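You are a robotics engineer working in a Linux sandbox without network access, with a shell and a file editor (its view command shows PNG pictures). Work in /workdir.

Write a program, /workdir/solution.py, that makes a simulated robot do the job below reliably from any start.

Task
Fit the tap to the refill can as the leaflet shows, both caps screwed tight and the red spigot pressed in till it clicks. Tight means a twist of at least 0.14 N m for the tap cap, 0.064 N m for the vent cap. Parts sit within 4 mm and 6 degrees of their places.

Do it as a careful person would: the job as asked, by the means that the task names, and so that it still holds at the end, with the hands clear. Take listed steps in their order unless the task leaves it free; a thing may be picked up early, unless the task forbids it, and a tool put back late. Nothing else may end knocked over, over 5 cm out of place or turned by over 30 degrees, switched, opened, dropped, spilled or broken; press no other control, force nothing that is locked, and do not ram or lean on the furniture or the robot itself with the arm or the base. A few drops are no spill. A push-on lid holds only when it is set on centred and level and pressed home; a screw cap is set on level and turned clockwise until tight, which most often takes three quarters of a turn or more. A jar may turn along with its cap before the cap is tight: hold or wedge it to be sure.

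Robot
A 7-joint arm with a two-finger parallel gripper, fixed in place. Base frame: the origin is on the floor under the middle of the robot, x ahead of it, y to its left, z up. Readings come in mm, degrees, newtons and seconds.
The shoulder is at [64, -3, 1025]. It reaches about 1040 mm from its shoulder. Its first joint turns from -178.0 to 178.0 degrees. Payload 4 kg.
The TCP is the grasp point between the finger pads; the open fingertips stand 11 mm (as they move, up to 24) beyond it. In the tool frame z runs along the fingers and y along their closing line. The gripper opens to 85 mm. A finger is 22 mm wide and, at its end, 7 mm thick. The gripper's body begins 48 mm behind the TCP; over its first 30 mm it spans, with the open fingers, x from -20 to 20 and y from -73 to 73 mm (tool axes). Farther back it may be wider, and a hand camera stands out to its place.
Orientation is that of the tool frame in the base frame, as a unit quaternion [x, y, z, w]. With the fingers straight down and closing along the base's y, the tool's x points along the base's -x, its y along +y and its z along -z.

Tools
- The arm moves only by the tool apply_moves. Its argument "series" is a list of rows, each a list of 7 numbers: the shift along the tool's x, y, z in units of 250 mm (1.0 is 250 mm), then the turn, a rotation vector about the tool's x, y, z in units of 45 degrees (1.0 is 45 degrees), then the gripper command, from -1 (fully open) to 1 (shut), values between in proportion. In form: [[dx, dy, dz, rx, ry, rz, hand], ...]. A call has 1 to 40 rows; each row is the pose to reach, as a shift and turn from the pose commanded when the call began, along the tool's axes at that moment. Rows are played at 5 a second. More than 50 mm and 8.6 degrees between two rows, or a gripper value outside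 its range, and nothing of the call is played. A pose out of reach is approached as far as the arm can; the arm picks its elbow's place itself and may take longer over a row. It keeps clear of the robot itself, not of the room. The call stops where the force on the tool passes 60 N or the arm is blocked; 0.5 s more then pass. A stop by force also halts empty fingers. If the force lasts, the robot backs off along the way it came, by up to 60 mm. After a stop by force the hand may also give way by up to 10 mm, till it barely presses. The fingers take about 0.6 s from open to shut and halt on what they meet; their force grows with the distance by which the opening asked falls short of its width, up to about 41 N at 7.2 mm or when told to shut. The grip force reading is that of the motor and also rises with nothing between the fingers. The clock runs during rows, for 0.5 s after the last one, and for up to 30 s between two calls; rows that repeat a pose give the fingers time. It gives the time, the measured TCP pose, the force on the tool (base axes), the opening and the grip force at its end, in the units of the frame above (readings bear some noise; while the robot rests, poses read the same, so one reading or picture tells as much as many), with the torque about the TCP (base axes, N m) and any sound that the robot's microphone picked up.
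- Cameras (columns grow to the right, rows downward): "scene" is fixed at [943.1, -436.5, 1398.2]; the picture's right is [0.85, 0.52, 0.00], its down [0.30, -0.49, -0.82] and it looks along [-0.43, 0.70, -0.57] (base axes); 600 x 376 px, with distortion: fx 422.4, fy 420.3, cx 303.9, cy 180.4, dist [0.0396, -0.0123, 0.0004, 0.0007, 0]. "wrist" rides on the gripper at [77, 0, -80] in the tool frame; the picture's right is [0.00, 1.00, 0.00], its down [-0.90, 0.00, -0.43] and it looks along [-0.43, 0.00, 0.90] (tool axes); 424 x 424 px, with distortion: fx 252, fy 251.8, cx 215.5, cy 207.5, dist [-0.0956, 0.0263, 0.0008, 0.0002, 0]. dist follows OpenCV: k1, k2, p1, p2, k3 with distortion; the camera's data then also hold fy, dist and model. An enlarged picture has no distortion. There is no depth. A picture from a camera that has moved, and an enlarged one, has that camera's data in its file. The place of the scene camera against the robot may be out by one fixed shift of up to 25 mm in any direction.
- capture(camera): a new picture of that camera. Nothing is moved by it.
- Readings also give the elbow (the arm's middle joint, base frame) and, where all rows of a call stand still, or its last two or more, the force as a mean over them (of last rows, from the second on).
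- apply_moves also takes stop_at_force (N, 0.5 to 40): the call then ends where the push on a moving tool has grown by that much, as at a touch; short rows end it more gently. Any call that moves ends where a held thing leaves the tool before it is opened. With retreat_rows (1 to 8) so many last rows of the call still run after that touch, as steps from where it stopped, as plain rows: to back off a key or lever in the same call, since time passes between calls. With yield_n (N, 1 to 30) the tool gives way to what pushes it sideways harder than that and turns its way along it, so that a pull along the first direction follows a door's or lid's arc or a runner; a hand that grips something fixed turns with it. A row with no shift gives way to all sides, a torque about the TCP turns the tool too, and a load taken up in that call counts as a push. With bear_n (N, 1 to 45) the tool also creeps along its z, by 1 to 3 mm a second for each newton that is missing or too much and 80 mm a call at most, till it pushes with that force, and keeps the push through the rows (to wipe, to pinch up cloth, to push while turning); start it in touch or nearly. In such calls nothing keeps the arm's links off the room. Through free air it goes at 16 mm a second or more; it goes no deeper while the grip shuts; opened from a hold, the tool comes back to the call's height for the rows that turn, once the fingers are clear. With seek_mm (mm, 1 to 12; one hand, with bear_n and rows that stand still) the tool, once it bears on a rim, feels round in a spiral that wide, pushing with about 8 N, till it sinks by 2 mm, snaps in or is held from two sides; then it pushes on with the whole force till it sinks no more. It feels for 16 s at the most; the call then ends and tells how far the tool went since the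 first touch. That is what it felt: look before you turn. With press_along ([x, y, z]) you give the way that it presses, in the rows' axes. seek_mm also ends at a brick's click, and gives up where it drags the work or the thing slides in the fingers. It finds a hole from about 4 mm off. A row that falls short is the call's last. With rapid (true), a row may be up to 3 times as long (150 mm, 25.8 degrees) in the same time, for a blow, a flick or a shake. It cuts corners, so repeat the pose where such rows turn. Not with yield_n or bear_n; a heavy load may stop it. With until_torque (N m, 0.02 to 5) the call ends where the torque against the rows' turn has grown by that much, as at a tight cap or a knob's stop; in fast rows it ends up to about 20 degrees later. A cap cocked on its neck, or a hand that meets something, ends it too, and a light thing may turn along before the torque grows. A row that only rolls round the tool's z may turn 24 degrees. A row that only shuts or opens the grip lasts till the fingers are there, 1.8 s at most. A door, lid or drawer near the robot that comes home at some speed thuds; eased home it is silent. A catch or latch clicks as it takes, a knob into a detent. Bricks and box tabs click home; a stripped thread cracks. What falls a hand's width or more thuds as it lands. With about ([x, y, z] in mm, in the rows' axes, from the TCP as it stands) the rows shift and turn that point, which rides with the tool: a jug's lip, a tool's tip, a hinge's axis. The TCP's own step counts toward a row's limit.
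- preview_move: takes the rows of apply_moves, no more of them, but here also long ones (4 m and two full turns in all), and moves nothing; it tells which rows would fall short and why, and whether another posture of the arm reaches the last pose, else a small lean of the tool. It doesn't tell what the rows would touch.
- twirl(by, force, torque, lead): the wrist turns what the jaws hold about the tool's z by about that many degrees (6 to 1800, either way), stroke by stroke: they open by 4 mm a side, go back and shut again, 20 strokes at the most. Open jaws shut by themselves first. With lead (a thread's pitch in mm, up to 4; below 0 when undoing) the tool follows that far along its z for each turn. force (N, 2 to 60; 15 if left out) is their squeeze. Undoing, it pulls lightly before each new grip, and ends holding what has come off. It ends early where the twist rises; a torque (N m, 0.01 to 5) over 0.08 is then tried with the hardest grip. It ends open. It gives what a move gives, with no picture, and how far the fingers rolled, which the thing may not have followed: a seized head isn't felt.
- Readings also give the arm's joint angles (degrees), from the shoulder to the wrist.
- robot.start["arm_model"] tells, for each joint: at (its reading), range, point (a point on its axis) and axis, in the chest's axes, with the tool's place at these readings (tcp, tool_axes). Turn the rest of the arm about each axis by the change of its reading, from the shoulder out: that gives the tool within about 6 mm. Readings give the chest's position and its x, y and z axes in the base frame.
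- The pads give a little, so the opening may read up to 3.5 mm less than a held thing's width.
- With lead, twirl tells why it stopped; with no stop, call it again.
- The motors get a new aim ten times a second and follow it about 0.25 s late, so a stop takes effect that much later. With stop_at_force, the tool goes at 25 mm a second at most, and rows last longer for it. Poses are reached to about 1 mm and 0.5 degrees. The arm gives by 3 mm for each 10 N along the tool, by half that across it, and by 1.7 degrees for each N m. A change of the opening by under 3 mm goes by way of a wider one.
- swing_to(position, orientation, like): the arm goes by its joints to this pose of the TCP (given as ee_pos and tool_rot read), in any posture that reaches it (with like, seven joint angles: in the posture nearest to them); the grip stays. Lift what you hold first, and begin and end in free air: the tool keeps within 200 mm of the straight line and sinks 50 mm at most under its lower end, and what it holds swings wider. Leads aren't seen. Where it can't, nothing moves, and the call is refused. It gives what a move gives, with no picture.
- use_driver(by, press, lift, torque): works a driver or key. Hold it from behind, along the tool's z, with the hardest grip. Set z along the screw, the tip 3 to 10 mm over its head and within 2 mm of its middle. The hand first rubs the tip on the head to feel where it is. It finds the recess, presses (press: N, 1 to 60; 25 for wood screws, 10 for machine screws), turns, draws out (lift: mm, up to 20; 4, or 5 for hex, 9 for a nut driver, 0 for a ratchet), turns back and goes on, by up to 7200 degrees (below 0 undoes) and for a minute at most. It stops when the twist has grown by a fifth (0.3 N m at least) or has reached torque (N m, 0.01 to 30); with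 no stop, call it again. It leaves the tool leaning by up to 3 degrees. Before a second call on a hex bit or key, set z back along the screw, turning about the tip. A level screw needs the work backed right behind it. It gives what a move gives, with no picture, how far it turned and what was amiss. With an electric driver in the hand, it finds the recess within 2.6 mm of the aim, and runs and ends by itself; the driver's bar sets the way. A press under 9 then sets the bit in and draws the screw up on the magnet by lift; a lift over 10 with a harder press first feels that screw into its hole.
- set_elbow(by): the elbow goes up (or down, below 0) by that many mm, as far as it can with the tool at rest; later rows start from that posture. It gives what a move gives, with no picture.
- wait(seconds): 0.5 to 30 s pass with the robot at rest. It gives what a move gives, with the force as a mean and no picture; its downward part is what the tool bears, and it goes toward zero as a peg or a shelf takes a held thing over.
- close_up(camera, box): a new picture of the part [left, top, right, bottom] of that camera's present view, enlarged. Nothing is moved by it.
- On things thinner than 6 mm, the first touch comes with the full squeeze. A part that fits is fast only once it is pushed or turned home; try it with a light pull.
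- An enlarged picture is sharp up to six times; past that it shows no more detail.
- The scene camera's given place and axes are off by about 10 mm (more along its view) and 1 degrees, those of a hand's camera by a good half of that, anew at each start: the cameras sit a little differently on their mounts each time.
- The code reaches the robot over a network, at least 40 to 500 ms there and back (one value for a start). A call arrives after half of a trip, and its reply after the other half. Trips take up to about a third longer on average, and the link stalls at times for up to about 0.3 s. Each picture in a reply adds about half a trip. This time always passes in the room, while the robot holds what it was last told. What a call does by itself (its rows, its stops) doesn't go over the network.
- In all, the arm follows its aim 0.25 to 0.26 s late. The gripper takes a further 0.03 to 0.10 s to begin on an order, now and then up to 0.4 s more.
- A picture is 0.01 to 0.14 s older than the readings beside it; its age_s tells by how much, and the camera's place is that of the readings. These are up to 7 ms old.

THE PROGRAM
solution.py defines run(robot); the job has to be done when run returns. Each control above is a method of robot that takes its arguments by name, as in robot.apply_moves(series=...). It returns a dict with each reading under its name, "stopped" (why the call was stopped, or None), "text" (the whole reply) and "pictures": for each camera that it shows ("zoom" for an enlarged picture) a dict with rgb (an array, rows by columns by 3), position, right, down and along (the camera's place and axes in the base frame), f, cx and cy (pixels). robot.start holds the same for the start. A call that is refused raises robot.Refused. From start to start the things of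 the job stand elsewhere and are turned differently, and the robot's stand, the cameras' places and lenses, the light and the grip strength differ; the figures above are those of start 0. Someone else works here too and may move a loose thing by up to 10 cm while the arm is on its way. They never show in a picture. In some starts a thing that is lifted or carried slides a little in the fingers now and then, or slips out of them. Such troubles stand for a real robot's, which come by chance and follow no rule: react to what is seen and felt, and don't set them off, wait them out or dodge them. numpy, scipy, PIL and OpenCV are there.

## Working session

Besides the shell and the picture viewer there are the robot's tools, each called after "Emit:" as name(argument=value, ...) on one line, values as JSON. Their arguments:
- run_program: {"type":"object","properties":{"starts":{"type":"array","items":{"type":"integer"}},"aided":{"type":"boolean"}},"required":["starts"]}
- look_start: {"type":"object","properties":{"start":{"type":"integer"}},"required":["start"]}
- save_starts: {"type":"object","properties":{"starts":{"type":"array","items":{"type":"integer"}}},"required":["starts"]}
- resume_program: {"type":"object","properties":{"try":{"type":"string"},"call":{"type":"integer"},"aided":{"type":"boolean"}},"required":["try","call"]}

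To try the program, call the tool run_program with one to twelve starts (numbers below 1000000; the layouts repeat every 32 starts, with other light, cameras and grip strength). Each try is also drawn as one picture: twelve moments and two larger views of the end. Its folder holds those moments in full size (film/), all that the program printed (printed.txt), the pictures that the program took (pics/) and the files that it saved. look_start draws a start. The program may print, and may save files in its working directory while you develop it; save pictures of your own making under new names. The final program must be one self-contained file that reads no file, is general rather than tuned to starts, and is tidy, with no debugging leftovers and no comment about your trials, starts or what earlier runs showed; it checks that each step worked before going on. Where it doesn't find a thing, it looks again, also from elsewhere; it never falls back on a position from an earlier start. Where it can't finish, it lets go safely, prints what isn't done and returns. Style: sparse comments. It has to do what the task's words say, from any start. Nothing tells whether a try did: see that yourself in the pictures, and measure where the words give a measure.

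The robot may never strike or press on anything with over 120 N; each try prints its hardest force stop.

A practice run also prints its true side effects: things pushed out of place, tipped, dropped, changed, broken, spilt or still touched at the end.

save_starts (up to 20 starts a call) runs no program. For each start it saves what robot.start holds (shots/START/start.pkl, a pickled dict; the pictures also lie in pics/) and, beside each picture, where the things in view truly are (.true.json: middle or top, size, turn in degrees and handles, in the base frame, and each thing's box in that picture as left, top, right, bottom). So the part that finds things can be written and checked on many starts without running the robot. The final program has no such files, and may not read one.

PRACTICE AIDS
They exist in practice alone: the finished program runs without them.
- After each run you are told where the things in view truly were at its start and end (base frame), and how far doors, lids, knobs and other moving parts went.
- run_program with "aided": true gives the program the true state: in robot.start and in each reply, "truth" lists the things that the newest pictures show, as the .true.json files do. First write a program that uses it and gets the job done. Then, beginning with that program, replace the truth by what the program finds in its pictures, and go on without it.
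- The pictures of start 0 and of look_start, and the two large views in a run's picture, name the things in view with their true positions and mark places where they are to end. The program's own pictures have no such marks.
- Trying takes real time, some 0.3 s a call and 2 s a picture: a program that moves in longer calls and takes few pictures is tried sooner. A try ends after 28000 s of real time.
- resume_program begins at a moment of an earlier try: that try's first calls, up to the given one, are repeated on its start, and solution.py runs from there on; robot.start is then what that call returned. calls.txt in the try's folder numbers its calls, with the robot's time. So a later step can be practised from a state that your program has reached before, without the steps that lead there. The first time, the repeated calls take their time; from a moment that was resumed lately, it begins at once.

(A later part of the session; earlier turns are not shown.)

```bash
cd /workdir && cat src/40_eyes.py src/50_find.py
```

```text
# ---------------------------------------------------------------- looking

def grown(mask, pixels):
    return cv2.distanceTransform((~mask).astype(np.uint8), cv2.DIST_L2, 3) <= pixels


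def largest_blob(view, colour):
    """The middle and area of the largest patch of that colour, and whether all of it is in view."""
    count, labels, stats, middles = cv2.connectedComponentsWithStats((view.shade(colour) > 0.5).astype(np.uint8))
    if count < 2:
        return None, 0, False
    k = 1 + stats[1:, cv2.CC_STAT_AREA].argmax()
    rim = grown(labels == k, 3)
    whole = not (rim & view.blind).any() and not rim[[0, -1]].any() and not rim[:, [0, -1]].any()
    return middles[k], stats[k, cv2.CC_STAT_AREA], whole


def guess_can(views):
    """Roughly where the can is, from the size of the largest yellow patch."""
    best = None
    for view in views:
        middle, area, _ = largest_blob(view, "yellow")
        size = np.sqrt(area) / view.f
        if size > 0.07 and (best is None or size > best[0]):
            best = size, view.pose(view.rays(middle) * 165 / size)


class Eyes:
    """The hand camera."""
    SIGHT = unit(np.array([0, -0.28, 1]))

    def __init__(self, robot, arm, room):
        self.robot, self.arm, self.room = robot, arm, room
        self.lens = robot.start["pictures"]["wrist"]
        self.given = arm.pose.inv() @ View(self.lens).given
        self.mount = Pose()

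    def snap(self, point=None, radius=None, at_load=False):
        """A picture of the whole view, or an enlarged one of a ball round a point."""
        rows, columns = self.lens["rgb"].shape[:2]
        corner, side = np.zeros(2), min(rows, columns)
        if radius:
            v = (self.arm.pose @ self.given @ self.mount).local(point)
            xy, depth = v[:2] / max(v[2], 20), max(v[2], 20)
            xy = xy * (1 + self.lens["dist"][0] * min(xy @ xy, 1))
            side = np.clip(2 * radius * self.lens["f"] / depth, 70, side)
            corner = np.clip(xy * self.lens["f"] + [self.lens["cx"], self.lens["cy"]] - side / 2, 0, [columns - side, rows - side])
        reply = self.robot.close_up(camera="wrist", box=[int(c) for c in (*corner, *(corner + side))])
        view = View(reply["pictures"]["zoom"])
        view.tool = Pose(self.arm.pose.p, view.given.R @ self.given.R.T)
        view.given = view.tool @ self.given
        view.pose = view.given @ self.mount
        hand = Model("black", [*finger_bodies(self.arm.width), lathe((40, -75), (40, -67))])
        margin = 1.3 if self.mount.p.any() else 9
        view.blind = grown(hand.mask(view.tool, view), margin * view.f / 110)
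        if self.arm.load and not at_load:
            part, held = self.arm.load
            view.blind |= grown(part.mask(view.tool @ held, view), 4 * view.f / 110)
        keep(_sys._getframe(1).f_code.co_name + "<" + _sys._getframe(2).f_code.co_name, view)  # DEV
        return view

    def viewpoint(self, point, distance, elevations, unlike=(), subject=None):
        """A nearby, clear pose of the tool that looks at the point, from another side than before."""
        arm, options = self.arm, []
        camera = (self.given @ self.mount).inv()
        for bearing, elevation in itertools.product(range(0, 360, 20), elevations):
            back = turn(Z, bearing) @ turn(Y, -elevation) @ X
            apart = min([angle(back, v.pose.p - point) for v in unlike], default=90)
            for spin in range(0, 360, 30):
                tool = Pose(point + back * distance, turn(back, spin) @ shortest_turn(self.SIGHT, -back)) @ camera
                if arm.reaches(tool, 150):
                    cost = (abs(arm.roll(tool) - arm.joints[6]) / 150 + np.linalg.norm(tool.p - arm.pose.p) / 400
                            + max(0, 42 - apart) / 5 + angle(tool.axis, -Z) / 60)
                    options.append((cost, len(options), tool, back))
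        points = arm.points()
        for _, _, tool, back in sorted(options):
            sight = point + back * np.arange(45, distance, 15)[:, None]
            if self.room.gap(tool(points)) > 30 and self.room.gap(sight, [subject], table=False) > 18:
                return tool
        return None

    def look(self, point, radius, count, distance=240, elevations=(55, 65, 75), subject=None, before=()):
        """Enlarged pictures of a place from several sides."""
        views = []
        for _ in range(count):
            for far, angles in ((distance, elevations), (distance + 70, range(35, 90, 10))):
                tool = self.viewpoint(point, far, angles, [*before, *views], subject)
                if tool:
                    self.arm.travel(tool)
                    views.append(self.snap(point, radius))
                    break
        return views

    def overview(self, bearing, radius, lean, roll, lower=0):
        """A wide picture from high up, at that bearing from the robot."""
        arm, out = self.arm, turn(Z, bearing)
        tool = arm.rolled(arm.shoulder + out @ [radius, 0, 130 - lower], out @ unit(np.array([*lean, -1.0])), roll)
        arm.travel(tool)
        return self.snap()


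# ---------------------------------------------------------------- finding things

def overlap(model, pose, views):
    """How well the model's outline and the patch of its colour cover each other, 0 to 1."""
    shares = []
    for view in views:
        inside = model.mask(pose, view)
        around = grown(inside, 0.35 * model.radius * view.scale(pose(model.middle))) & ~inside & ~view.blind
        inside &= ~view.blind
        if inside.sum() > 100:
            shade = view.shade(model.colour)
            shares.append(shade[inside].sum() / (inside.sum() + shade[around].sum()))
    return float(np.mean(shares)) if shares else 0.0


def share(model, pose, views):
    """How much of the model's patch in the pictures has its colour, 0 to 1."""
    shades = np.concatenate([view.shade(model.colour)[model.mask(pose, view) & ~view.blind] for view in views])
    return float(shades.mean()) if len(shades) > 100 else 0.0


def find_can(views):
    """The can's pose in wide pictures, or None."""
    rough = guess_can(views)
    if rough is None:
        return None
    normal, right, used = 0.01 * np.eye(3), 0.01 * rough, []
    for view in views:
        middle, area, whole = largest_blob(view, "yellow")
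        if area > 1200:
            ray = unit(view.pose.R @ view.rays(middle))
            across = np.eye(3) - np.outer(ray, ray)
            if np.linalg.norm(across @ (rough - view.pose.p)) < 250:
                weight = 1.0 if whole else 0.1
                normal, right = normal + weight * across, right + weight * across @ view.pose.p
                used.append(view)
    middle = np.linalg.solve(normal, right)
    stages = [(r, True) for r in (35, 35, 30, 25, 20, 15, 15, 10, 10, 8)]
    poses = [fit(CAN, Pose(middle, turn(Z, yaw)).shifted(turn(Z, yaw) @ [-45, 0, -80]), used[:5], stages, UPRIGHT)
             for yaw in range(0, 360, 45)]
    poses += [fit(CAN, max(poses, key=lambda p: overlap(CAN, p, used)) @ Pose((80, 0, 0), turn(Z, 180)), used, stages[5:], UPRIGHT)]
    pose = max(poses, key=lambda p: overlap(CAN, p, used))
    pose = fit(CAN, pose, used, [(6, True), (6, True), (4, False), (3, False), (3, False)], UPRIGHT)
    note("can", pose.p, round(pose.yaw, 1), "overlap", round(overlap(CAN, pose, used), 2))  # DEV
    return pose if overlap(CAN, pose, used) > 0.62 else None


def find_leaflet(points, can):
    """The leaning sheet as a slab with its pose: x along its foot, y up its slope."""
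    height = points[:, 2] - can.p[2]
    points = points[(height > 15) & (height < 290) & (np.linalg.norm(points - can.p, axis=1) < 750)]
    points = points[np.min([s.gap(can.local(points)) for s in CAN.solids], axis=0) > 10]
    if len(points) < 20:
        return None
    rng, best = np.random.default_rng(0), np.zeros(len(points), bool)
    for a, b, c in points[rng.integers(len(points), size=(1500, 3))]:
        normal = np.cross(b - a, c - a)
        if np.linalg.norm(normal) > 1000 and 0.2 < abs(unit(normal)[2]) < 0.85:
            on = np.abs((points - a) @ unit(normal)) < 4
            best = on if on.sum() > best.sum() else best
    if best.sum() < 20:
        return None
    middle = points[best].mean(0)
    normal = np.linalg.svd(points[best] - middle, full_matrices=False)[2][2]
    normal *= np.sign(normal[2])
    along = unit(np.cross(Z, normal))
    up = np.cross(normal, along)
    pose = Pose(middle - up * (middle[2] - can.p[2]) / up[2], np.array([along, up, normal]).T)
    spread = pose.local(points[best])[:, 0]
    left, right = np.percentile(spread[np.abs(spread - np.median(spread)) < 400], (0.5, 99.5))
    half = max(215, 420 - (right - left) / 2 + 5)
    note("leaflet", best.sum(), pose([(left + right) / 2, 0, 0]), round(heading(along), 1), round(angle(up, Z), 1), round(right - left), round(half))  # DEV
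    return Model("white", [box((-half, half), (0, 335), (-160, 2))]), pose.shifted(along * (left + right) / 2)


class Plan:
    """The table seen from above, put together from wide pictures."""
    CELL = 2.5

    def __init__(self, views, room):
        self.views, self.table, self.can = views, room.table, room.things[CAN]
        steps = np.arange(-700, 700, self.CELL)
        self.xy = np.stack(np.meshgrid(steps, steps), -1) + self.can.p[:2]
        self.on_can = CAN.solids[0].gap(self.can.local(self.points(70))) < 0
        self.weights = {}

    def points(self, height):
        return np.dstack([self.xy, np.full(self.xy.shape[:2], self.table + height)])

    def warp(self, view, image, height):
        lens = np.array([[view.f, 0, view.centre[0]], [0, view.f, view.centre[1]], [0, 0, 1]])
        origin = np.r_[self.xy[0, 0], self.table + height] - view.pose.p
        matrix = lens @ view.pose.R.T @ np.array([X * self.CELL, Y * self.CELL, origin]).T
        return cv2.warpPerspective(image.astype(np.float32), matrix, self.xy.shape[:2],
                                   flags=cv2.INTER_LINEAR | cv2.WARP_INVERSE_MAP)

    def mosaic(self, image, height):
        """What the pictures show at each cell at that height; near and steep pictures count most."""
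        if height not in self.weights:
            self.weights[height] = []
            for view in self.views:
                drop = view.pose.p[2] - self.table - height
                far = ((self.xy - view.pose.p[:2]) ** 2).sum(2).astype(np.float32) + drop ** 2
                seen = ~view.blind & ~(CAN.mask(self.can, view) & (height < CAN_TOP))
                steep = (far < 3 * drop ** 2) * (drop * 450 / far) ** 2
                self.weights[height].append(steep * (self.warp(view, seen, height) > 0.99))
        weights = self.weights[height]
        return (sum(self.warp(v, image(v), height) * w for v, w in zip(self.views, weights))
                / (sum(weights) + 0.03)).astype(np.float32)

    def coloured(self, colour, height):
        return self.mosaic(lambda view: view.shade(colour), height)

    def band(self, inner, outer):
        steps = np.arange(-np.ceil(outer / self.CELL), np.ceil(outer / self.CELL) + 1) * self.CELL
        radius = np.hypot(*np.meshgrid(steps, steps))
        return ((radius >= inner) & (radius <= outer)).astype(np.uint8)

    def mean(self, image, inner, outer):
        kernel = self.band(inner, outer)
        return cv2.filter2D(image, -1, kernel / kernel.sum())

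    def candidates(self, part, count=3):
        """The likeliest places of a part's middle, on the table or on the can, best first."""
        inside, outside, heights = {
            STRAINER: ((0, 20), [(36, 46)], (26, 36)), RING: ((18, 22), [(0, 11), (30, 38)], (4, 14, 24)),
            CAP: ((0, 22), [(42, 52)], (26,)), SPIGOT: ((0, 9), [(26, 34)], (12, 30)),
            VENT: ((0, 9), [(21, 28)], (14, 24))}[part]
        found = []
        for height in (*heights, CAN_TOP + heights[0]):
            shade = self.coloured(part.colour, height)
            shade = cv2.morphologyEx(shade, cv2.MORPH_TOPHAT, self.band(0, part.radius + 16))
            ground = self.mean(self.coloured("wood" if height < CAN_TOP else "yellow", height), *outside[-1])
            score = self.mean(shade, *inside) - 0.8 * np.max([self.mean(shade, *b) for b in outside], axis=0)
            score *= ramp(ground, 0.1, 0.4) * (self.on_can == (height > CAN_TOP))
            peaks = (score > 0.15) & (score == cv2.dilate(score, np.ones((15, 15), np.uint8)))
            found += [(score[i, j], np.r_[self.xy[i, j], self.table + height]) for i, j in np.argwhere(peaks)]
        kept = []
        for score, point in sorted(found, key=lambda f: -f[0]):
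            if all(np.linalg.norm(point - other) > 35 for other in kept[:count]) and len(kept) < count:
                kept.append(point)
                note("  candidate", part.name, round(float(score), 2), point)  # DEV
        return kept

    def board(self):
        """The pose of the parts board, which is yellower than the table, or None."""
        wood = self.coloured("wood", BOARD_TOP) * (1 - self.coloured("yellow", BOARD_TOP)) > 0.7
        tint = self.mosaic(lambda v: (v.smooth[..., 0] - v.smooth[..., 2]) / (v.smooth[..., [0, 2]].sum(2) + 8), BOARD_TOP)
        if wood.sum() < 5000:
            return None
        tan = ((ramp(tint - np.median(tint[wood]), 0.02, 0.07) - 0.5) * wood).astype(np.float32)
        black = self.mean(self.coloured("black", 28), 0, 12)
        best = 0, None
        for yaw in range(0, 180, 4):
            kernel = np.zeros((121, 121), np.float32)
            corners = np.array([(-85, -100, 0), (85, -100, 0), (85, 100, 0), (-85, 100, 0)]) @ turn(Z, yaw).T
            cv2.fillConvexPoly(kernel, np.round(corners[:, :2] / self.CELL + 60).astype(np.int32), 1)
            score = cv2.filter2D(tan, -1, kernel / kernel.sum())
            if score.max() > best[0]:
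                best = score.max(), Pose([*self.xy.reshape(-1, 2)[score.argmax()], self.table], turn(Z, yaw))
        if best[0] < 0.15:
            return None
        pose = fit(Model("wood", [BOARD.solids[0].points]), best[1], self.views, [(r, False) for r in (7, 5, 4, 3)], UPRIGHT[[0, 1, 3]])

        def holder(pose):
            j, i = np.round((pose(HOLDER)[:2] - self.xy[0, 0]) / self.CELL).astype(int).clip(0, len(black) - 1)
            return black[i, j]

        note("  board", round(float(best[0]), 2), pose.p, round(pose.yaw, 1))  # DEV
        return max((pose, pose.turned(turn(Z, 180))), key=holder)

    def clutter(self):
        """Points on brightly coloured things that stand about."""
        gaudy = {v: cv2.dilate(np.maximum(v.shade("green"), v.shade("blue")), np.ones((2, 2), np.uint8)) for v in self.views}
        return np.vstack([self.points(h)[::2, ::2][self.mosaic(gaudy.get, h)[::2, ::2] > 0.7] for h in (14, 24, 36, 50, 65, 80)])


def rating(part, pose, views):
    return support(part, pose, views) + 0.5 * overlap(part, pose, views)


def shows(model, pose, views):
    return bool(views) and support(model, pose, views) > 0.45 and share(model, pose, views) > 0.4


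def refine(part, pose, views, free=ANY):
    """The pose fitted from a guess that is some millimetres off."""
    coarse = [(min(reach, 4.5) if part is RING else reach, True) for reach, _ in COARSE]
    tries = [fit(part, pose, views, coarse + FINE, free), fit(part, pose, views, [(4, False), (3, False)] + FINE, free)]
    return max(tries, key=lambda p: rating(part, p, views))


def hollow_up(pose, views):
    """Whether the vent cap's opening, which shows dark within its rim, is at the end taken for its top."""
    evidence = 0.0
    for view in views:
        facing = unit(view.pose.p - pose(VENT.middle)) @ pose.axis
        if abs(facing) > 0.25:
            z = VENT.height if facing > 0 else 0
            inner, rim = (view.sample(view.smooth[..., 1].copy(), view.project(pose(points))[None])[0] for points in (
                np.vstack([circle(r, z, n=16) for r in (3, 5.5, 8)]), circle(10.6, z)))
            evidence += facing * (1 - np.percentile(inner, 25) / np.median(rim) - 0.1)
            note("    hollow", round(facing, 2), round(1 - np.percentile(inner, 25) / np.median(rim), 2))  # DEV
    return evidence > 0


def recognise(part, middle, views):
    """The part's pose near that point, whichever way it lies, or None."""
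    def tries(axes, free):
        for axis, yaw in itertools.product(axes, range(0, part.period or 1, 45)):
            R = shortest_turn(Z, axis) @ turn(Z, yaw)
            pose = Pose(middle - R @ part.middle, R)
            if part is not RING:
                pose = fit(part, pose, views, [(14, True)] * 3, SLIDE)
            pose = fit(part, refine(part, pose, views, free), views, FINE)
            yield rating(part, pose, views), pose

    best = max(tries([Z], UPRIGHT), key=lambda t: t[0])
    if best[0] < 1.1:
        middle = best[1](part.middle) if best[0] > 0.6 else middle
        axes = [Z, *circle(0.5, 0.87, n=4)] + ([] if part is RING else [-Z, *circle(1, 0, n=8)])
        best = max([(best[0] + 0.02, best[1]), *tries(axes, ANY)], key=lambda t: t[0])
    pose = best[1]
    if part is VENT and hollow_up(pose, views) or part is RING and pose.tilt > 90:
        pose = fit(part, pose.turned(turn(pose.R[:, 0], 180), pose(part.middle)), views, FINE)
    mark(views, part, pose)  # DEV
    note("  recognise", part.name, pose(part.middle), "tilt", round(pose.tilt, 1), "yaw", round(pose.yaw), "sup", round(support(part, pose, views), 2), "ov", round(overlap(part, pose, views), 2), "sh", round(share(part, pose, views), 2))  # DEV
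    return pose if shows(part, pose, views) and rating(part, pose, views) > 0.85 else None
```

```bash
cd /workdir && cat src/60_job.py
```

```text
# ---------------------------------------------------------------- finding and handling the parts

def grasp(part, spin, lean):
    """The tool's pose on the part, closing along that direction and leaning about it."""
    y = turn(Z, spin) @ X
    z = turn(y, lean) @ -Z
    sin, cos = abs(np.sin(np.radians(lean))), abs(np.cos(np.radians(lean)))
    bite = np.clip((part.pinch - part.lowest - 11 * sin) / max(cos, 0.5), 4, 12)
    return Pose(part.pinch * Z - (tip(part.width) - bite) * z, np.array([np.cross(y, z), y, z]).T)


def spun(pose, yaws=range(0, 360, 15)):
    return [pose @ Pose(R=turn(Z, yaw)) for yaw in yaws]


class Bench:
    """Keeps track of the things on the table, and carries parts."""
    LEANS = (0, 7, 14, 21, 28, 36, 45, 54, 63)
    SWEEP = [(-55, 520, (0.1, 0), -80, 0), (-35, 470, (0.35, 0.35), -60, 50), (-15, 520, (0.1, 0), -10, 0),
             (5, 480, (0.2, -0.4), 40, 40), (30, 500, (0.05, 0), 90, 0), (0, 430, (0.55, 0), 130, 60),
             (-30, 540, (0, -0.1), 100, 20)]
    ON_TABLE = UPRIGHT[[0, 1, 3]]

    def __init__(self, robot):
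        self.robot, self.room = robot, Room()
        self.arm = Arm(robot, self.room)
        self.eyes = Eyes(robot, self.arm, self.room)
        self.guesses, self.fitted = {}, {}

    @property
    def can(self):
        return self.room.things[CAN]

    def set_can(self, pose):
        self.room.things[CAN] = pose
        self.room.things.update({part: pose @ place for part, place in self.fitted.items()})

    def set_fitted(self, part, pose):
        self.fitted[part] = self.can.inv() @ pose
        self.room.things[part] = pose

    def sweep(self, bearing):
        return [self.eyes.overview(bearing + aside, *rest) for aside, *rest in self.SWEEP]

    def survey(self):
        rough = guess_can([View(self.robot.start["pictures"]["scene"])])
        views = self.sweep(heading(rough - self.arm.shoulder))
        self.eyes.mount, points = calibrate(views)
        for view in views:
            view.pose = view.given @ self.eyes.mount
        self.set_can(find_can(views))
        self.room.table = self.can.p[2]
        leaflet = find_leaflet(points, self.can)
        if leaflet:
            self.room.things[leaflet[0]] = leaflet[1]
        plan = Plan(views, self.room)
        board = plan.board()
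        if board:
            self.room.things[BOARD] = board
        for part in PARTS:
            self.expect(part, plan.candidates(part))
        self.measure_can()

    def expect(self, part, points):
        self.guesses[part] = points
        if points:
            self.room.things[part] = Pose([*points[0][:2], max(self.room.table + 5, points[0][2] - 36)])

    def bare(self, views, but=None):
        """Blinds the pictures where fitted parts hide the can."""
        for view, part in itertools.product(views, self.fitted):
            if part is not but:
                view.blind |= grown(part.mask(self.room.things[part], view), 2 * view.scale(self.can.p + CAN_TOP * Z))
        return views

    def measure_can(self):
        for attempt in range(4):
            if attempt:
                self.set_can(find_can(self.views_round(self.can((40, 0, 100)))) or self.can)
            views = self.bare(self.eyes.look(self.can((40, 0, 140)), 125, 3, distance=300, subject=CAN))
            can = fit(CAN, self.can, views, [(6, False), (4, False), (3, False)] + FINE, UPRIGHT)
            mark(views, CAN, can)  # DEV
            note("can", can.p, round(can.yaw, 2), "sup", [round(support(CAN, can, [v]), 2) for v in views])  # DEV
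            if views and min(support(CAN, can, [view]) for view in views) > 0.55:
                self.set_can(can)
                self.room.table = can.p[2]
                return
        raise Trouble("the can was not found")

    def views_round(self, point):
        return self.eyes.look(point, None, 3, distance=400, elevations=(60, 70, 80), subject=CAN)

    def locate(self, part):
        """The part's pose; it is looked for ever wider where it is not at its last place."""
        last = self.guesses[part][0] if self.guesses[part] else self.can.p
        bearing = heading(self.can.p - self.arm.shoulder)
        for wide in (None, lambda: self.views_round(last), lambda: self.sweep(bearing),
                     lambda: self.sweep(bearing - 25), lambda: self.sweep(bearing + 35)):
            if wide:
                self.expect(part, Plan(wide(), self.room).candidates(part))
            for point in self.guesses[part]:
                views = self.eyes.look(point, part.radius + 30, 3, subject=part)
                pose = recognise(part, point, views)
                if pose:
                    self.room.things[part], self.guesses[part] = pose, [pose(part.middle)]
                    return pose
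        raise Trouble(f"the {part.name} was not found")

    def clearance(self, tool, width, without, back):
        """The hand's distance from the room there and on its way in; None where it is out of reach."""
        poses = [tool.shifted(back * t) for t in (0, 0.3, 0.6, 1)]
        if not (self.arm.reaches(poses[0]) and self.arm.reaches(poses[-1])):
            return None
        points = hand_points(width)
        margin = np.clip((tip(width) - points[:, 2]) / 5, 0, 12)
        return min((self.room.gap(pose(points)[:, None], without) - margin).min() for pose in poses)

    def grasps(self, part, pose):
        """The clear grasps of the part as it lies, best first."""
        options = []
        for lean, spin, side in itertools.product(self.LEANS, part.spins, (1, -1)):
            hold = grasp(part, spin, lean * side)
            tool = pose @ hold
            if (lean or side > 0) and tool.axis[2] < -0.3:
                gap = self.clearance(tool, part.width + 14, [part], -tool.axis * 50)
                if gap is not None and gap > -1:
                    cost = lean / 7 + max(0, 6 - gap) ** 2 / 8 + abs(self.arm.roll(tool) - self.arm.joints[6]) / 200
                    options.append((cost, len(options), hold))
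        return [hold for _, _, hold in sorted(options)]

    def seat_cost(self, part, hold, seat):
        tool = self.can @ seat @ hold
        gap = self.clearance(tool, part.width + (22 if part is CAP else 14), [CAN, part, *(set(self.fitted) if part is not VENT else ())], Z * 50)
        if gap is None or gap < 2:
            return np.inf
        return max(0, 20 - gap) / 5 + abs(self.arm.roll(tool) - self.arm.joints[6]) / 200

    def pick(self, part, pose, hold):
        """Takes the part up; tells whether that worked."""
        arm, tool = self.arm, pose @ hold
        back = -tool.axis * (part.height - part.lowest + 14)
        note("pick", part.name, "lean", round(180 - hold.tilt), "tool lean", round(180 - tool.tilt), "roll", round(arm.roll(tool)))  # DEV
        arm.preset(part.width + 14)
        if not arm.travel(tool.shifted(back)):
            return False
        arm.settle(tool.shifted(back))
        view = self.eyes.snap(pose(part.middle), part.radius + 14)
        seen = fit(part, pose, [view], FINE, SLIDE[:2])
        mark([view], part, seen)  # DEV
        note("  hover", seen.p - pose.p, round(support(part, seen, [view]), 2), round(share(part, seen, [view]), 2))  # DEV
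        if not shows(part, seen, [view]) or np.linalg.norm(seen.p - pose.p) > 2.5:
            return False
        if arm.line(tool, step=8, stop_at_force=5) or np.linalg.norm(arm.pose.p - tool.p) < 2.5:
            arm.grip(part.width - part.squeeze)
            note("  gripped", arm.width, arm.reply["gripper_force"], arm.force)  # DEV
            if arm.holds() and abs(arm.width - part.width) < 5:
                arm.load = part, arm.pose.inv() @ pose
                self.fitted.pop(part, None)
                del self.room.things[part]
                arm.line(arm.aim.shifted(Z * 30), step=10)
                return True
            arm.grip(part.width + 14)
        arm.line(tool.shifted(back), step=15)
        return False

    def inspect(self):
        """Measures how the part sits in the fingers; tells whether it is still there."""
        arm = self.arm
        part, held = arm.load
        if not arm.holds():
            return False
        view = self.eyes.snap(arm.pose(held(part.middle)), part.radius + 14, at_load=True)
        before = view.tool @ held
        pose = fit(part, before, [view], FINE)
        if support(part, pose, [view], inner=True) < 0.7:
            starts = [before.turned(turn(view.tool.R[:, 1], swing), before(part.pinch * Z)).shifted(view.tool.axis * slide)
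                      for swing in (0, -12, 12, -25, 25) for slide in (0, 4, 8)]
            tries = [pose] + [refine(part, start, [view]) for start in starts]
            pose = max(tries, key=lambda p: support(part, p, [view], inner=True) + share(part, p, [view]))
        shift, sight = pose(part.middle) - before(part.middle), unit(pose(part.middle) - view.pose.p)
        if np.linalg.norm(shift) < 3:
            pose = pose.shifted(-sight * 0.5 * (shift @ view.tool.axis) / (sight @ view.tool.axis))
        now = view.tool.inv() @ pose
        mark([view], part, pose)  # DEV
        note("  in hand", now(part.pinch * Z) - held(part.pinch * Z), Rot.from_matrix(now.R @ held.R.T).as_rotvec(degrees=True), round(support(part, pose, [view]), 2), round(support(part, pose, [view], True), 2), round(share(part, pose, [view]), 2), arm.width)  # DEV
        if shows(part, pose, [view]):
            arm.load = part, now
        return True

    def sight_can(self, part):
        """Corrects the place of what is to take the part, from where the hand is; tells whether it is there."""
        model, carrier = {RING: (FLANGE, STRAINER), SPIGOT: (CAP, CAP)}.get(part, (CAN, CAN))
        pose = self.room.things[carrier]
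        view = self.eyes.snap() if model is CAN else self.eyes.snap(pose(model.middle), model.radius + 15)
        if model is CAN:
            self.bare([view])
        seen = fit(model, pose, [view], [(3, False)] + FINE, self.ON_TABLE if model is CAN else SLIDE[:2])
        mark([view], model, seen)  # DEV
        note("  target", seen.p - pose.p, round(seen.yaw - pose.yaw, 2), round(support(model, seen, [view]), 2), round(share(model, seen, [view]), 2))  # DEV
        if not shows(model, seen, [view]) or np.linalg.norm(seen.p - pose.p) > 4:
            return False
        self.set_can(seen @ pose.inv() @ self.can)
        return True

    def hover(self, part, seats, heights, cost):
        """Brings the held part over its seat, lined up by sight; gives that seat, or None."""
        arm, heights, measured = self.arm, list(heights), False
        seat = None
        for _ in range(10):
            hold = arm.load[1].inv()
            if seat is None or cost(part, hold, seat) == np.inf:
                seat = min(seats, key=lambda s: cost(part, hold, s))
                if cost(part, hold, seat) == np.inf:
                    return None
            goal = (self.can @ seat @ hold).shifted(Z * heights[0])
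            if np.linalg.norm(goal.p - arm.aim.p) > 25 or np.trace(goal.R @ arm.aim.R.T) < 2.9:
                arm.travel(goal)
            if not arm.holds():
                return None
            arm.settle(goal)
            if not self.inspect():
                return None
            if not self.sight_can(part) and not measured:
                self.measure_can()
                measured, seat = True, None
                continue
            error = (self.can @ seat).inv() @ arm.pose @ arm.load[1]
            if np.linalg.norm(error.p[:2]) < 1.6 and error.tilt < 2.5:
                if len(heights) == 1:
                    return seat
                heights.pop(0)
        return None

    def lower(self, seat, force=4):
        """Lets the held part down till it touches; gives how far it is then above the seat."""
        arm = self.arm
        goal = Pose(self.can(seat.p) - arm.aim.R @ arm.load[1].p, arm.aim.R)
        arm.line(Pose([*goal.p[:2], arm.aim.p[2] - 2], goal.R))
        arm.line(goal.shifted(-3 * Z), step=2.5, stop_at_force=force)
        place = seat.inv() @ self.can.inv() @ arm.pose @ arm.load[1]
        note("  lowered", place.p, round(place.tilt, 1), arm.force)  # DEV
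        return place.p[2]

    def release(self, rise=30):
        arm = self.arm
        part, held = arm.load
        self.room.things[part] = pose = arm.pose @ held
        self.guesses[part] = [pose(part.middle)]
        arm.grip(part.width + 14)
        arm.load = None
        arm.line(arm.aim.shifted(Z * rise), step=15)

    def put_down(self):
        raise Trouble("put down")

    def fetch(self, part, seats, heights, cost=None):
        """Finds the part and brings it over one of its seats, which it gives."""
        arm, cost = self.arm, cost or self.seat_cost
        for _ in range(8):
            pose = self.locate(part)
            hold = next((h for h in self.grasps(part, pose) if any(cost(part, h, s) < np.inf for s in seats)), None)
            if hold is None:
                raise Trouble("no grasp")
            if self.pick(part, pose, hold):
                seat = self.inspect() and self.hover(part, seats, heights, cost)
                if seat:
                    return seat
                if arm.holds():
                    self.put_down()
                else:
                    self.guesses[part], arm.load = [], None
        raise Trouble(f"the {part.name} could not be brought to the can")

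    def examine(self, part, pose, model=None):
        """The pose of a part on the can, measured from three sides, or None where it isn't there."""
        model = model or part
        views = self.eyes.look(pose(model.middle), model.radius + 14, 3, distance=210, elevations=(45, 55, 65), subject=part)
        tries = [fit(model, pose, views, stages + FINE) for stages in ([], [(4, True), (3, True), (2, True)])]
        pose = max(tries, key=lambda p: support(model, p, views) + share(model, p, views))
        mark(views, model, pose)  # DEV
        note("examine", part.name, self.can.local(pose.p), "tilt", round(pose.tilt, 1), "yaw", round(wrap(pose.yaw - self.can.yaw), 1), round(support(model, pose, views), 2), round(share(model, pose, views), 2))  # DEV
        if not shows(model, pose, views):
            return None
        self.set_fitted(part, pose)
        return self.fitted[part]
```

```bash
cd /workdir && cat src/70_fit.py e13.py; ls; ls runs
```

```text
# ---------------------------------------------------------------- the job

class Job(Bench):
    def level_on_neck(self, direction, height, width):
        """The tool's pose over the big neck with its fingertips at that height, closing along about that heading."""
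        middle = Part("", "", [box((-1, 1), (-1, 1), (-1, 1))], [], (0, 0, 0), width, height + 4, height)
        for lean, aside, half, side in itertools.product(self.LEANS[:5], (0, 20, -20, 45, -45, 90), (0, 180), (1, -1)):
            tool = Pose(self.can.p) @ grasp(middle, direction + aside + half, lean * side)
            if (self.clearance(tool, 64, [CAN, *self.fitted], Z * 40) or 0) > 2:
                return tool
        raise Trouble("the neck is out of reach")

    def centre_on_neck(self, direction):
        """Closes the fingers lightly round the neck's rim, which lines up what lies on it."""
        arm, tool = self.arm, self.level_on_neck(direction, NECK_TOP - 3, 47)
        arm.preset(62)
        arm.travel(tool.shifted(Z * 25))
        arm.settle(tool.shifted(Z * 25))
        if arm.line(tool, step=5, stop_at_force=4):
            arm.grip(44)
            note("  centred", arm.width, arm.force)  # DEV
            arm.grip(62)
        arm.line(tool.shifted(Z * 25), step=15)

    def pat_ring(self, direction):
        arm, tool = self.arm, self.level_on_neck(direction, RING.seat.p[2] + RING.height, 36)
        arm.preset(36)
        arm.travel(tool.shifted(Z * 12))
        arm.line(tool.shifted(-3 * Z), step=2, stop_at_force=5)
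        note("  patted", arm.pose.p - tool.p, arm.force)  # DEV
        arm.line(tool.shifted(Z * 25), step=15)

    def fit_strainer(self):
        for _ in range(4):
            seat = self.fetch(STRAINER, spun(STRAINER.seat), [46])
            self.lower(seat)
            self.release()
            for _ in range(3):
                place = self.examine(STRAINER, self.can @ STRAINER.seat, FLANGE)
                if place is None or place.tilt > 3 or abs(place.p[2] - STRAINER.seat.p[2]) > 1.5:
                    break
                off = place(Z * STRAINER.pinch)[:2]
                if np.linalg.norm(off) < 1.0:
                    return
                self.centre_on_neck(heading(off) + self.can.yaw)
        raise Trouble("the strainer does not sit in the neck")

    def fit_ring(self):
        for _ in range(4):
            collar = self.fitted[STRAINER](Z * STRAINER.height) * [1, 1, 0]
            seat = self.fetch(RING, spun(RING.seat.shifted(collar)), [12])
            self.lower(seat)
            self.release()
            for _ in range(4):
                place = self.examine(RING, self.can @ seat)
                if place is None:
                    break
                if place.tilt < 2 and place.p[2] < RING.seat.p[2] + 0.9:
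                    return
                direction = heading(self.can.R @ place.axis)
                self.centre_on_neck(direction)
                self.pat_ring(direction)
        raise Trouble("the sealing ring does not sit on the strainer")

    def turn_cost(self, part, hold, seat):
        return max(self.seat_cost(part, hold, s) for s in spun(seat, (0, -30, -60)))

    def free_turn(self, part, hold, place):
        """How far the hand can turn a cap clockwise from that place."""
        return next((by - 5 for by in range(5, 330, 5) if self.seat_cost(part, hold, spun(place, [-by])[0]) == np.inf), 325)

    def twist(self, axis):
        """The torque that the hand puts on a cap, clockwise."""
        arm = self.arm
        return arm.torque[2] + np.cross(arm.pose.p - axis, arm.force)[2] / 1000

    def roll_cap(self, by, step, press, **options):
        """Turns the held cap clockwise while bearing on it; gives how far it went."""
        arm, start = self.arm, self.arm.pose
        n = int(np.ceil(by / step))
        for first in range(0, n, 38):
            axis = (arm.aim @ arm.load[1]).p
            steps = np.arange(1, min(n - first, 38) + 1) * by / n
            poses = [arm.aim.turned(turn(Z, -a), axis) for a in (*steps, steps[-1])]
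            if not arm.play(poses, bear_n=press, press_along=(-Z @ arm.aim.R).tolist(), **options):
                break
        went = (heading(start.R[:, 1]) - heading(arm.pose.R[:, 1]) + 15) % 360 - 15
        place = self.can.inv() @ arm.pose @ arm.load[1]
        note("  rolled", round(went), "of", round(by), place.p, "yaw", round(place.yaw), "T", round(self.twist(self.can(place.p)), 2), arm.force, arm.width, "J", arm.joints[[2, 6]])  # DEV
        return went

    def regrip(self, part):
        """Lets go of a cap on its neck and takes it again where the hand can turn it farthest."""
        arm, opening = self.arm, part.width + (22 if part is CAP else 14)
        place = self.can.inv() @ arm.pose @ arm.load[1]
        place = Pose([*part.seat.p[:2], place.p[2]], turn(Z, place.yaw))
        self.set_fitted(part, self.can @ place)
        arm.grip(opening)
        arm.load = None
        best = 0, None
        for lean in (sign * lean for lean in self.LEANS[:6] for sign in ((1, -1) if lean else (1,))):
            fits = [self.seat_cost(part, grasp(part, spin, lean), place) < np.inf for spin in range(0, 360, 6)]
            for k in range(60):
                run = 6 * next((n for n in range(60) if not fits[k - n]), 55) - 6
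                if (part is not CAP or abs(wrap(6 * k, 180)) <= 54) and min(run, 300) - 2 * abs(lean) > best[0]:
                    best = min(run, 300) - 2 * abs(lean), grasp(part, 6 * k, lean)
            if best[0] > 100:
                break
        if best[1] is None:
            raise Trouble(f"the hand cannot turn the {part.name}")
        tool = self.can @ place @ best[1]
        above = Z * (part.height - part.lowest + 10)
        arm.line(arm.aim.shifted(above), step=20)
        arm.travel(tool.shifted(above))
        arm.settle(tool.shifted(above))
        view = self.eyes.snap((self.can @ place)(part.middle), part.radius + 14)
        seen = fit(part, self.can @ place, [view], [(3, False)] + FINE, UPRIGHT)
        mark([view], part, seen)  # DEV
        note("  regrip", round(best[0]), round(180 - tool.tilt), self.can.local(seen.p) - place.p, round(wrap(seen.yaw - self.can.yaw - place.yaw), 1), round(support(part, seen, [view]), 2))  # DEV
        if not shows(part, seen, [view]):
            return False
        arm.line(tool, step=8, stop_at_force=6)
        arm.grip(0)
        arm.load = part, arm.pose.inv() @ Pose(self.can(place.p), seen.R if part.period else self.can.R @ place.R)
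        return arm.holds()

    def screw(self, part, seats, heights, limit):
        arm = self.arm
        seat = self.fetch(part, seats, heights, self.turn_cost)
        save(self, "held" + part.name[:3])  # DEV
        self.lower(seat)
        arm.grip(0)
        turned = 0
        for _ in range(16):
            place = self.can.inv() @ arm.pose @ arm.load[1]
            turned += self.roll_cap(self.free_turn(part, arm.load[1].inv(), place), 4, 8, until_torque=limit)
            if arm.stopped:
                note("TURNED", turned)  # DEV
                return
            if not self.regrip(part):
                raise Trouble("regrip")
        raise Trouble(f"the {part.name} does not come tight")

    def fit_spigot(self):
        arm, cap = self.arm, self.fitted[CAP]
        seat = self.fetch(SPIGOT, spun(Pose([*cap.p[:2], cap.p[2] + 26.7]), (0, 180)), [32])
        save(self, "spigot")  # DEV
        self.lower(seat)
        for force in (6, 10, 15, 20, 25, 30, 38):
            arm.play([arm.aim] * 8, bear_n=force, press_along=(-Z @ arm.aim.R).tolist())
            note("  press", force, self.can.local((arm.pose @ arm.load[1]).p) - seat.p, arm.force, arm.heard)  # DEV
            if "click" in arm.heard:
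                break
        self.release()
        self.examine(SPIGOT, self.can @ seat)

def creep(job,step,n,limit,press):
    arm=job.arm;hi=0
    for k in range(n):
        job.roll_cap(step,step/2,press);hi+=job.twist((arm.pose@arm.load[1]).p)>limit
        if hi>1 or 'crack' in arm.heard: break
def run(robot):
    job=Job(Counted(robot));arm=job.arm
    try:
        job.survey()
        job.fit_strainer();job.fit_ring()
        job.screw(CAP,spun(CAP.seat,[30]),[30],0.28)
        save(job,'captight')
        creep(job,4,8,0.55,18)
        job.release(60);job.fitted[CAP]=job.can.inv()@job.room.things[CAP]
        job.measure_can()
        job.examine(CAP,job.room.things[CAP])
        job.fit_spigot()
        job.screw(VENT,spun(VENT.seat),[85,22],0.14)
        save(job,'venttight')
        creep(job,4,20,0.9,10)
        job.release(70);job.examine(VENT,job.room.things[VENT])
    finally: dump()
__pycache__
base.py
build.sh
cal.py
dims.py
e1.py
e10.py
e11.py
e12.py
e13.py
e2.py
e3.py
e4.py
e5.py
e6.py
e7.py
e8.py
e9.py
e_common.py
lm.py
mont.py
off.py
pics
runs
shots
solution.py
src
start0
t1.py
t2.py
t3.py
v
vm.py
002_start1
003_start5
004_start13
005_start9
006_start0
006_start1
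006_start11
006_start12
006_start15
006_start2
006_start6
006_start7
006_start9
007_start9
008_start9
009_start9
010_start9
011_start9
012_start9
013_start9
014_start9
015_start9
016_start12
016_start13
016_start9
017_start12
017_start13
```

```bash
cd /workdir && ls runs/017_start13 runs/017_start13/film; tail -40 runs/017_start13/notes.txt; cat vm.py off.py
```

```text
runs/017_start13:
calls.txt
captight.pkl
film
film.png
heldtap.pkl
notes.txt
pics
printed.txt
solution.py
trace.txt
views.pkl

runs/017_start13/film:
00_0s.png
01_24s.png
02_61s.png
03_90s.png
04_118s.png
05_143s.png
06_180s.png
07_216s.png
08_274s.png
09_351s.png
10_418s.png
11_476s.png
[326] travel 16 72.0 [ 299.17  400.53 1081.52] 8
[332] can [300.04 325.5  737.61] 14.33 sup [0.31, 0.31, 0.28]
[332] travel 6 72.0 [ 341.03  318.88 1151.76] 4
[335] travel 10 72.0 [ 301.78  171.16 1103.47] 13
[339] travel 6 72.0 [ 428.4   256.41 1128.06] -5
[342] can [300.21 325.62 739.5 ] 10.9 overlap 0.7
[342] travel 6 72.0 [ 353.72  301.17 1092.47] 11
[347] travel 10 72.0 [ 297.3   208.42 1050.49] 13
[351] travel 6 72.0 [ 398.07  274.99 1078.92] -14
[354] can [300.51 325.95 740.05] 10.85 sup [0.82, 0.92, 0.82]
[354] travel 8 72.0 [ 311.4   308.92 1048.91] 10
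[358] travel 12 72.0 [ 283.38  291.99 1044.3 ] 46
[362] travel 18 48.8 [ 285.85  231.15 1006.98] 50
[367] examine tap cap [ -0.13   0.41 152.43] tilt 0.7 yaw -3.4 0.71 0.79
[367] travel 12 72.0 [622.1    1.98 927.55] 57
[372] travel 16 68.2 [528.78 -37.89 875.36] 77
[376] travel 30 69.5 [585.78   9.02 921.94] 115
[384]   recognise spigot [632.78  21.82 761.  ] tilt 0.5 yaw -151 sup 0.95 ov 0.9 sh 0.92
[384] pick spigot lean 0 tool lean 1 roll 27
[384] travel 18 10.8 [633.22  22.13 820.25] 27
[396]   hover [0.09 0.22 0.  ] 0.97 0.46
[399]   gripped 7.9 35.6 [ 0.03 -0.16  0.24]
[400]   in hand [ 0.23 -0.96 -0.25] [-0.88  0.32  0.84] 1.0 0.93 0.64 7.9
[400] travel 25 2.0 [ 300.37  325.77 1002.94] -41
[403] !! ['travel', 'hover'] stopped in row 9: the held thing left the tool; the commanded pose is now the measured one {'heard': 'thud'}
[403] travel 12 72.0 [ 381.47  302.42 1041.29] 35
[407] travel 10 72.0 [ 216.55  380.48 1036.41] 43
[410] travel 30 72.0 [ 249.52  226.91 1032.36] -106
[418] travel 16 72.0 [ 579.74  -12.99 1154.8 ] -80
[424] travel 6 72.0 [ 505.46  149.68 1104.8 ] -60
[426] travel 14 72.0 [ 466.53  324.22 1154.8 ] -10
[430] travel 14 72.0 [ 310.29  409.62 1114.8 ] 40
[434] travel 10 72.0 [ 116.    496.94 1154.8 ] 90
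[438] travel 10 72.0 [ 315.33  346.02 1094.8 ] 130
[441] travel 12 72.0 [ 554.9   215.92 1134.8 ] 100
[445]   candidate spigot 0.96 [713.01  70.95 752.05]
[445] travel 10 72.0 [718.78  48.35 909.78] 93
[450] travel 48 62.5 [596.06  49.41 858.28] 87
[468] travel 22 57.9 [699.7   11.97 899.59] -13
[476]   recognise spigot [711.48  72.79 752.09] tilt 80.5 yaw 59 sup 0.91 ov 0.96 sh 0.98
# vm.py RUN regex [cols] [size] [t0 t1]: montage of kept views with fitted outlines -> v/m.png
import pickle,sys,re,glob,numpy as np
from PIL import Image,ImageDraw
nc=int(sys.argv[3]) if len(sys.argv)>3 else 5; S=int(sys.argv[4]) if len(sys.argv)>4 else 300
t0,t1=(float(sys.argv[5]),float(sys.argv[6])) if len(sys.argv)>5 else (0,1e9)
sel=[]
for r in sys.argv[1].split(','):
    log=pickle.load(open(glob.glob('/workdir/runs/%03d_start%s/views.pkl'%(int(r.split(':')[0]),(r+':*').split(':')[1]))[0],'rb'))
    sel+=[(r,i,l) for i,l in enumerate(log) if re.search(sys.argv[2],l['name']) and t0<=l['t']<=t1]
M=Image.new('RGB',(S*nc,S*((len(sel)+nc-1)//nc)))
for j,(r,i,l) in enumerate(sel):
    rgb=l['rgb'].copy();H,W=rgb.shape[:2];b=np.unpackbits(l['blind'])[:H*W].reshape(H,W)>0
    rgb[b]=rgb[b]*0.8+[0,25,40]
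    k=S/W;im=Image.fromarray(rgb).resize((S,int(H*k)),Image.LANCZOS);d=ImageDraw.Draw(im)
    for dots in l['dots'][-2:]:
        for x,y in dots: d.point(((x+.5)*k,(y+.5)*k),fill=(0,255,0))
    d.text((3,3),f"{r}:{i} {l['name']} t{l['t']:.0f}",fill=(255,0,255));M.paste(im,((j%nc)*S,(j//nc)*S))
M.save('/workdir/v/m.png')
# offline helper: exec this, then views(run)
import os,glob,pickle
os.chdir('/tmp')
for f in sorted(glob.glob('/workdir/src/[0-8]*.py')): exec(open(f).read())
os.chdir('/workdir')
note=print
def views(run,pat=''):
    import re
    out=[]
    for i,l in enumerate(pickle.load(open(glob.glob('/workdir/runs/%03d_start%s/views.pkl'%(int(str(run).split(':')[0]),(str(run)+':*').split(':')[1]))[0],'rb'))):
        if not re.search(pat,l['name']): continue
        p,R=l['given'];v=View(dict(rgb=l['rgb'],f=l['f'],cx=l['centre'][0]+.5,cy=l['centre'][1]+.5,position=p,right=R[:,0],down=R[:,1],along=R[:,2]))
        v.pose=Pose(*l['pose']);H,W=l['rgb'].shape[:2];v.blind=np.unpackbits(l['blind'])[:H*W].reshape(H,W)>0;v.name=l['name'];v.marks=l['marks'];v.i=i;v.t=l['t']
        out.append(v)
    return out
def truth(start):
    import json
    d={}
    for c in ('scene','wrist'):
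        for t in json.load(open(f'/workdir/shots/{start%32}/pics/000_{c}.true.json'))['things']: d[t['name']]=t
    return d
def montage(ims,nc,name='/workdir/v/m.png'):
    from PIL import Image
    H=max(i.shape[0] for i in ims);W=max(i.shape[1] for i in ims);M=Image.new('RGB',(W*nc,H*((len(ims)+nc-1)//nc)))
    for j,i in enumerate(ims): M.paste(Image.fromarray(i if i.dtype==np.uint8 else (np.clip(i,0,1)*255).astype(np.uint8)),((j%nc)*W,(j//nc)*H))
    M.save(name)
```

```bash
cd /workdir && awk '$1>370' runs/017_start13/trace.txt | cut -c1-260 | head -50
```

```text
371.6 play<travel<look p [613.1, -7.2, 920.6] yaw -120.6 lean 4.7 F [0.02, -0.25, 0.1] T [0.0, -0.01, 0.0] w 70.3 0.1 q [25, 47, 48, 72, -29, 77, 80]  
376.4 play<travel<look p [530.0, -38.4, 874.8] yaw 161.9 lean 39.9 F [-0.32, 0.18, -0.14] T [-0.01, -0.05, 0.0] w 70.3 0.1 q [-2, 35, 38, 120, -80, 60, 83]  
384.1 play<travel<look p [586.9, 8.7, 921.4] yaw -50.6 lean 26.3 F [0.16, 0.25, -0.08] T [-0.01, -0.03, 0.02] w 70.3 0.0 q [32, 26, 38, 111, -28, 24, 156]  
390.1 play<travel<pick p [634.2, 20.9, 818.6] yaw -150.7 lean 0.6 F [0.07, -0.26, 0.07] T [-0.02, 0.0, 0.02] w 21.2 0.1 q [29, 58, 56, 77, -48, 70, 59]  
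392.1 travel<pick<fetch p [634.6, 21.0, 819.1] yaw -150.7 lean 0.6 F [-0.2, -0.4, 1.4] T [-0.02, 0.01, 0.01] w 21.2 0.0 q [15, 50, 24, 76, -21, 59, 42]  {'out of reach, approached as far as the arm can': 'row 1'}
392.9 play<line<settle p [632.8, 22.7, 819.8] yaw -150.7 lean 0.6 F [-0.8, -0.6, -0.1] T [0.0, 0.0, 0.03] w 21.2 0.0 q [15, 50, 24, 76, -21, 59, 42]  
393.8 play<line<settle p [632.9, 22.7, 819.8] yaw -150.7 lean 0.6 F [0.1, 0.3, 0.2] T [0.02, -0.02, 0.02] w 21.2 0.0 q [15, 50, 24, 76, -21, 59, 42]  
394.6 play<line<settle p [633.4, 21.6, 820.9] yaw -150.7 lean 0.6 F [0.0, 1.0, 0.4] T [-0.02, 0.02, 0.0] w 21.2 0.0 q [15, 50, 24, 76, -21, 59, 42]  
395.5 play<line<settle p [633.3, 21.6, 820.7] yaw -150.7 lean 0.6 F [-0.7, 0.2, -0.2] T [0.02, 0.01, 0.03] w 21.2 0.1 q [15, 50, 24, 76, -21, 59, 42]  
397.5 play<line<pick p [632.8, 22.6, 792.0] yaw -151.2 lean 0.9 F [-0.1, 0.8, 0.5] T [0.03, 0.02, -0.04] w 21.2 0.0 q [14, 52, 23, 77, -21, 56, 42]  
399.0 play<grip<pick p [632.8, 22.6, 792.0] yaw -151.2 lean 0.9 F [0.03, -0.16, 0.24] T [0.0, -0.01, 0.03] w 7.9 35.6 q [14, 52, 23, 77, -21, 56, 42]  
400.2 play<line<pick p [632.5, 22.7, 822.9] yaw -151.2 lean 0.6 F [-0.8, -0.1, 0.0] T [0.01, -0.01, 0.06] w 7.9 36.1 q [15, 49, 24, 76, -20, 59, 41]  
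402.9 play<travel<hover p [630.9, 26.6, 1041.8] yaw -151.0 lean 0.2 F [-0.4, 3.1, 0.6] T [-0.31, -0.03, -0.03] w 0.0 26.1 q [14, 39, 26, 54, -16, 91, 36] stopped in row 9: the held thing left the tool; the commanded pose is  {'heard': 'thud'}
406.7 play<travel<look p [382.9, 299.6, 1039.7] yaw -111.3 lean 15.3 F [-0.34, 0.21, 0.01] T [0.01, 0.0, 0.0] w 0.0 25.7 q [42, 26, 10, 76, -15, 90, 38]  
410.5 play<travel<look p [218.2, 377.3, 1032.8] yaw -53.6 lean 20.4 F [-0.31, -0.04, -0.1] T [0.01, 0.02, -0.03] w 0.0 25.5 q [80, 20, -2, 88, 19, 82, 42]  
418.2 play<travel<look p [249.9, 224.6, 1029.7] yaw 110.4 lean 21.3 F [0.3, 0.01, 0.01] T [0.03, 0.02, -0.03] w 0.0 26.3 q [59, -15, 14, 126, -5, 49, -114]  
423.7 play<travel<overview p [580.1, -16.6, 1152.9] yaw 98.3 lean 5.7 F [0.46, -0.43, 0.22] T [0.0, -0.01, -0.01] w 0.0 26.1 q [19, 28, 42, 56, -20, 97, -67]  
426.2 play<travel<overview p [506.8, 147.0, 1101.7] yaw 119.8 lean 26.2 F [-0.26, 0.5, -0.15] T [0.0, 0.0, 0.0] w 0.0 25.7 q [29, 11, 31, 91, -31, 70, -54]  
430.3 play<travel<overview p [468.8, 321.7, 1151.5] yaw -151.6 lean 5.6 F [0.0, 0.02, 0.45] T [-0.03, 0.01, 0.03] w 0.0 25.8 q [46, 26, 15, 55, -7, 95, -5]  
434.4 play<travel<overview p [311.7, 407.6, 1111.0] yaw -65.8 lean 24.1 F [-0.17, -0.03, 0.06] T [0.01, 0.02, 0.0] w 0.0 25.8 q [72, 18, -1, 78, 24, 80, 40]  
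437.7 play<travel<overview p [117.1, 496.7, 1149.2] yaw -6.5 lean 2.5 F [-0.32, 0.03, 0.13] T [-0.04, 0.01, 0.03] w 0.0 26.0 q [73, 26, -20, 55, 9, 98, 84]  
441.0 play<travel<overview p [316.4, 345.9, 1091.3] yaw -0.5 lean 28.5 F [0.17, -0.04, -0.33] T [-0.01, 0.02, 0.01] w 0.0 25.8 q [40, -2, -13, 108, -1, 46, 131]  
444.7 play<travel<overview p [554.0, 212.0, 1133.2] yaw -54.5 lean 6.3 F [0.22, -0.15, 0.62] T [0.03, 0.01, 0.01] w 0.0 26.1 q [29, 33, 7, 45, 3, 102, 102]  
450.1 play<travel<look p [722.6, 41.7, 910.2] yaw -80.5 lean 4.9 F [0.27, -0.61, 0.07] T [0.02, 0.02, 0.01] w 0.0 25.4 q [9, 56, 11, 41, -5, 83, 97]  
459.9 play<travel<look p [620.3, 38.5, 856.3] yaw -176.0 lean 33.8 F [-0.2, 1.2, 0.0] T [-0.08, 0.02, -0.03] w 0.0 26.2 q [-16, 35, -18, 113, -61, 6, 72]  
462.5 play<travel<look p [596.2, 44.7, 856.6] yaw 140.6 lean 39.8 F [-0.06, -0.21, -0.07] T [0.01, 0.01, -0.02] w 0.0 25.5 q [-45, 50, -60, 122, -60, -23, 44]  
467.7 travel<look<locate p [596.4, 44.6, 856.4] yaw 140.6 lean 39.8 F [0.2, 0.8, 0.3] T [-0.05, 0.0, -0.01] w 0.0 25.5 q [-19, 34, -18, 122, 43, -14, -71]  {'out of reach, approached as far as the arm can': 'row 1'}
473.7 play<travel<look p [699.5, 11.4, 899.2] yaw 159.9 lean 27.9 F [-0.01, 0.12, 0.19] T [-0.01, -0.02, 0.0] w 0.0 25.6 q [-22, 73, -64, 31, 32, 97, -31]  
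476.1 travel<look<locate p [700.0, 11.3, 899.3] yaw 159.8 lean 27.8 F [0.4, 0.6, 0.3] T [-0.02, 0.0, 0.03] w 0.0 26.3 q [-16, 66, -22, 31, -6, 95, -19]  {'out of reach, approached as far as the arm can': 'row 1'}
```

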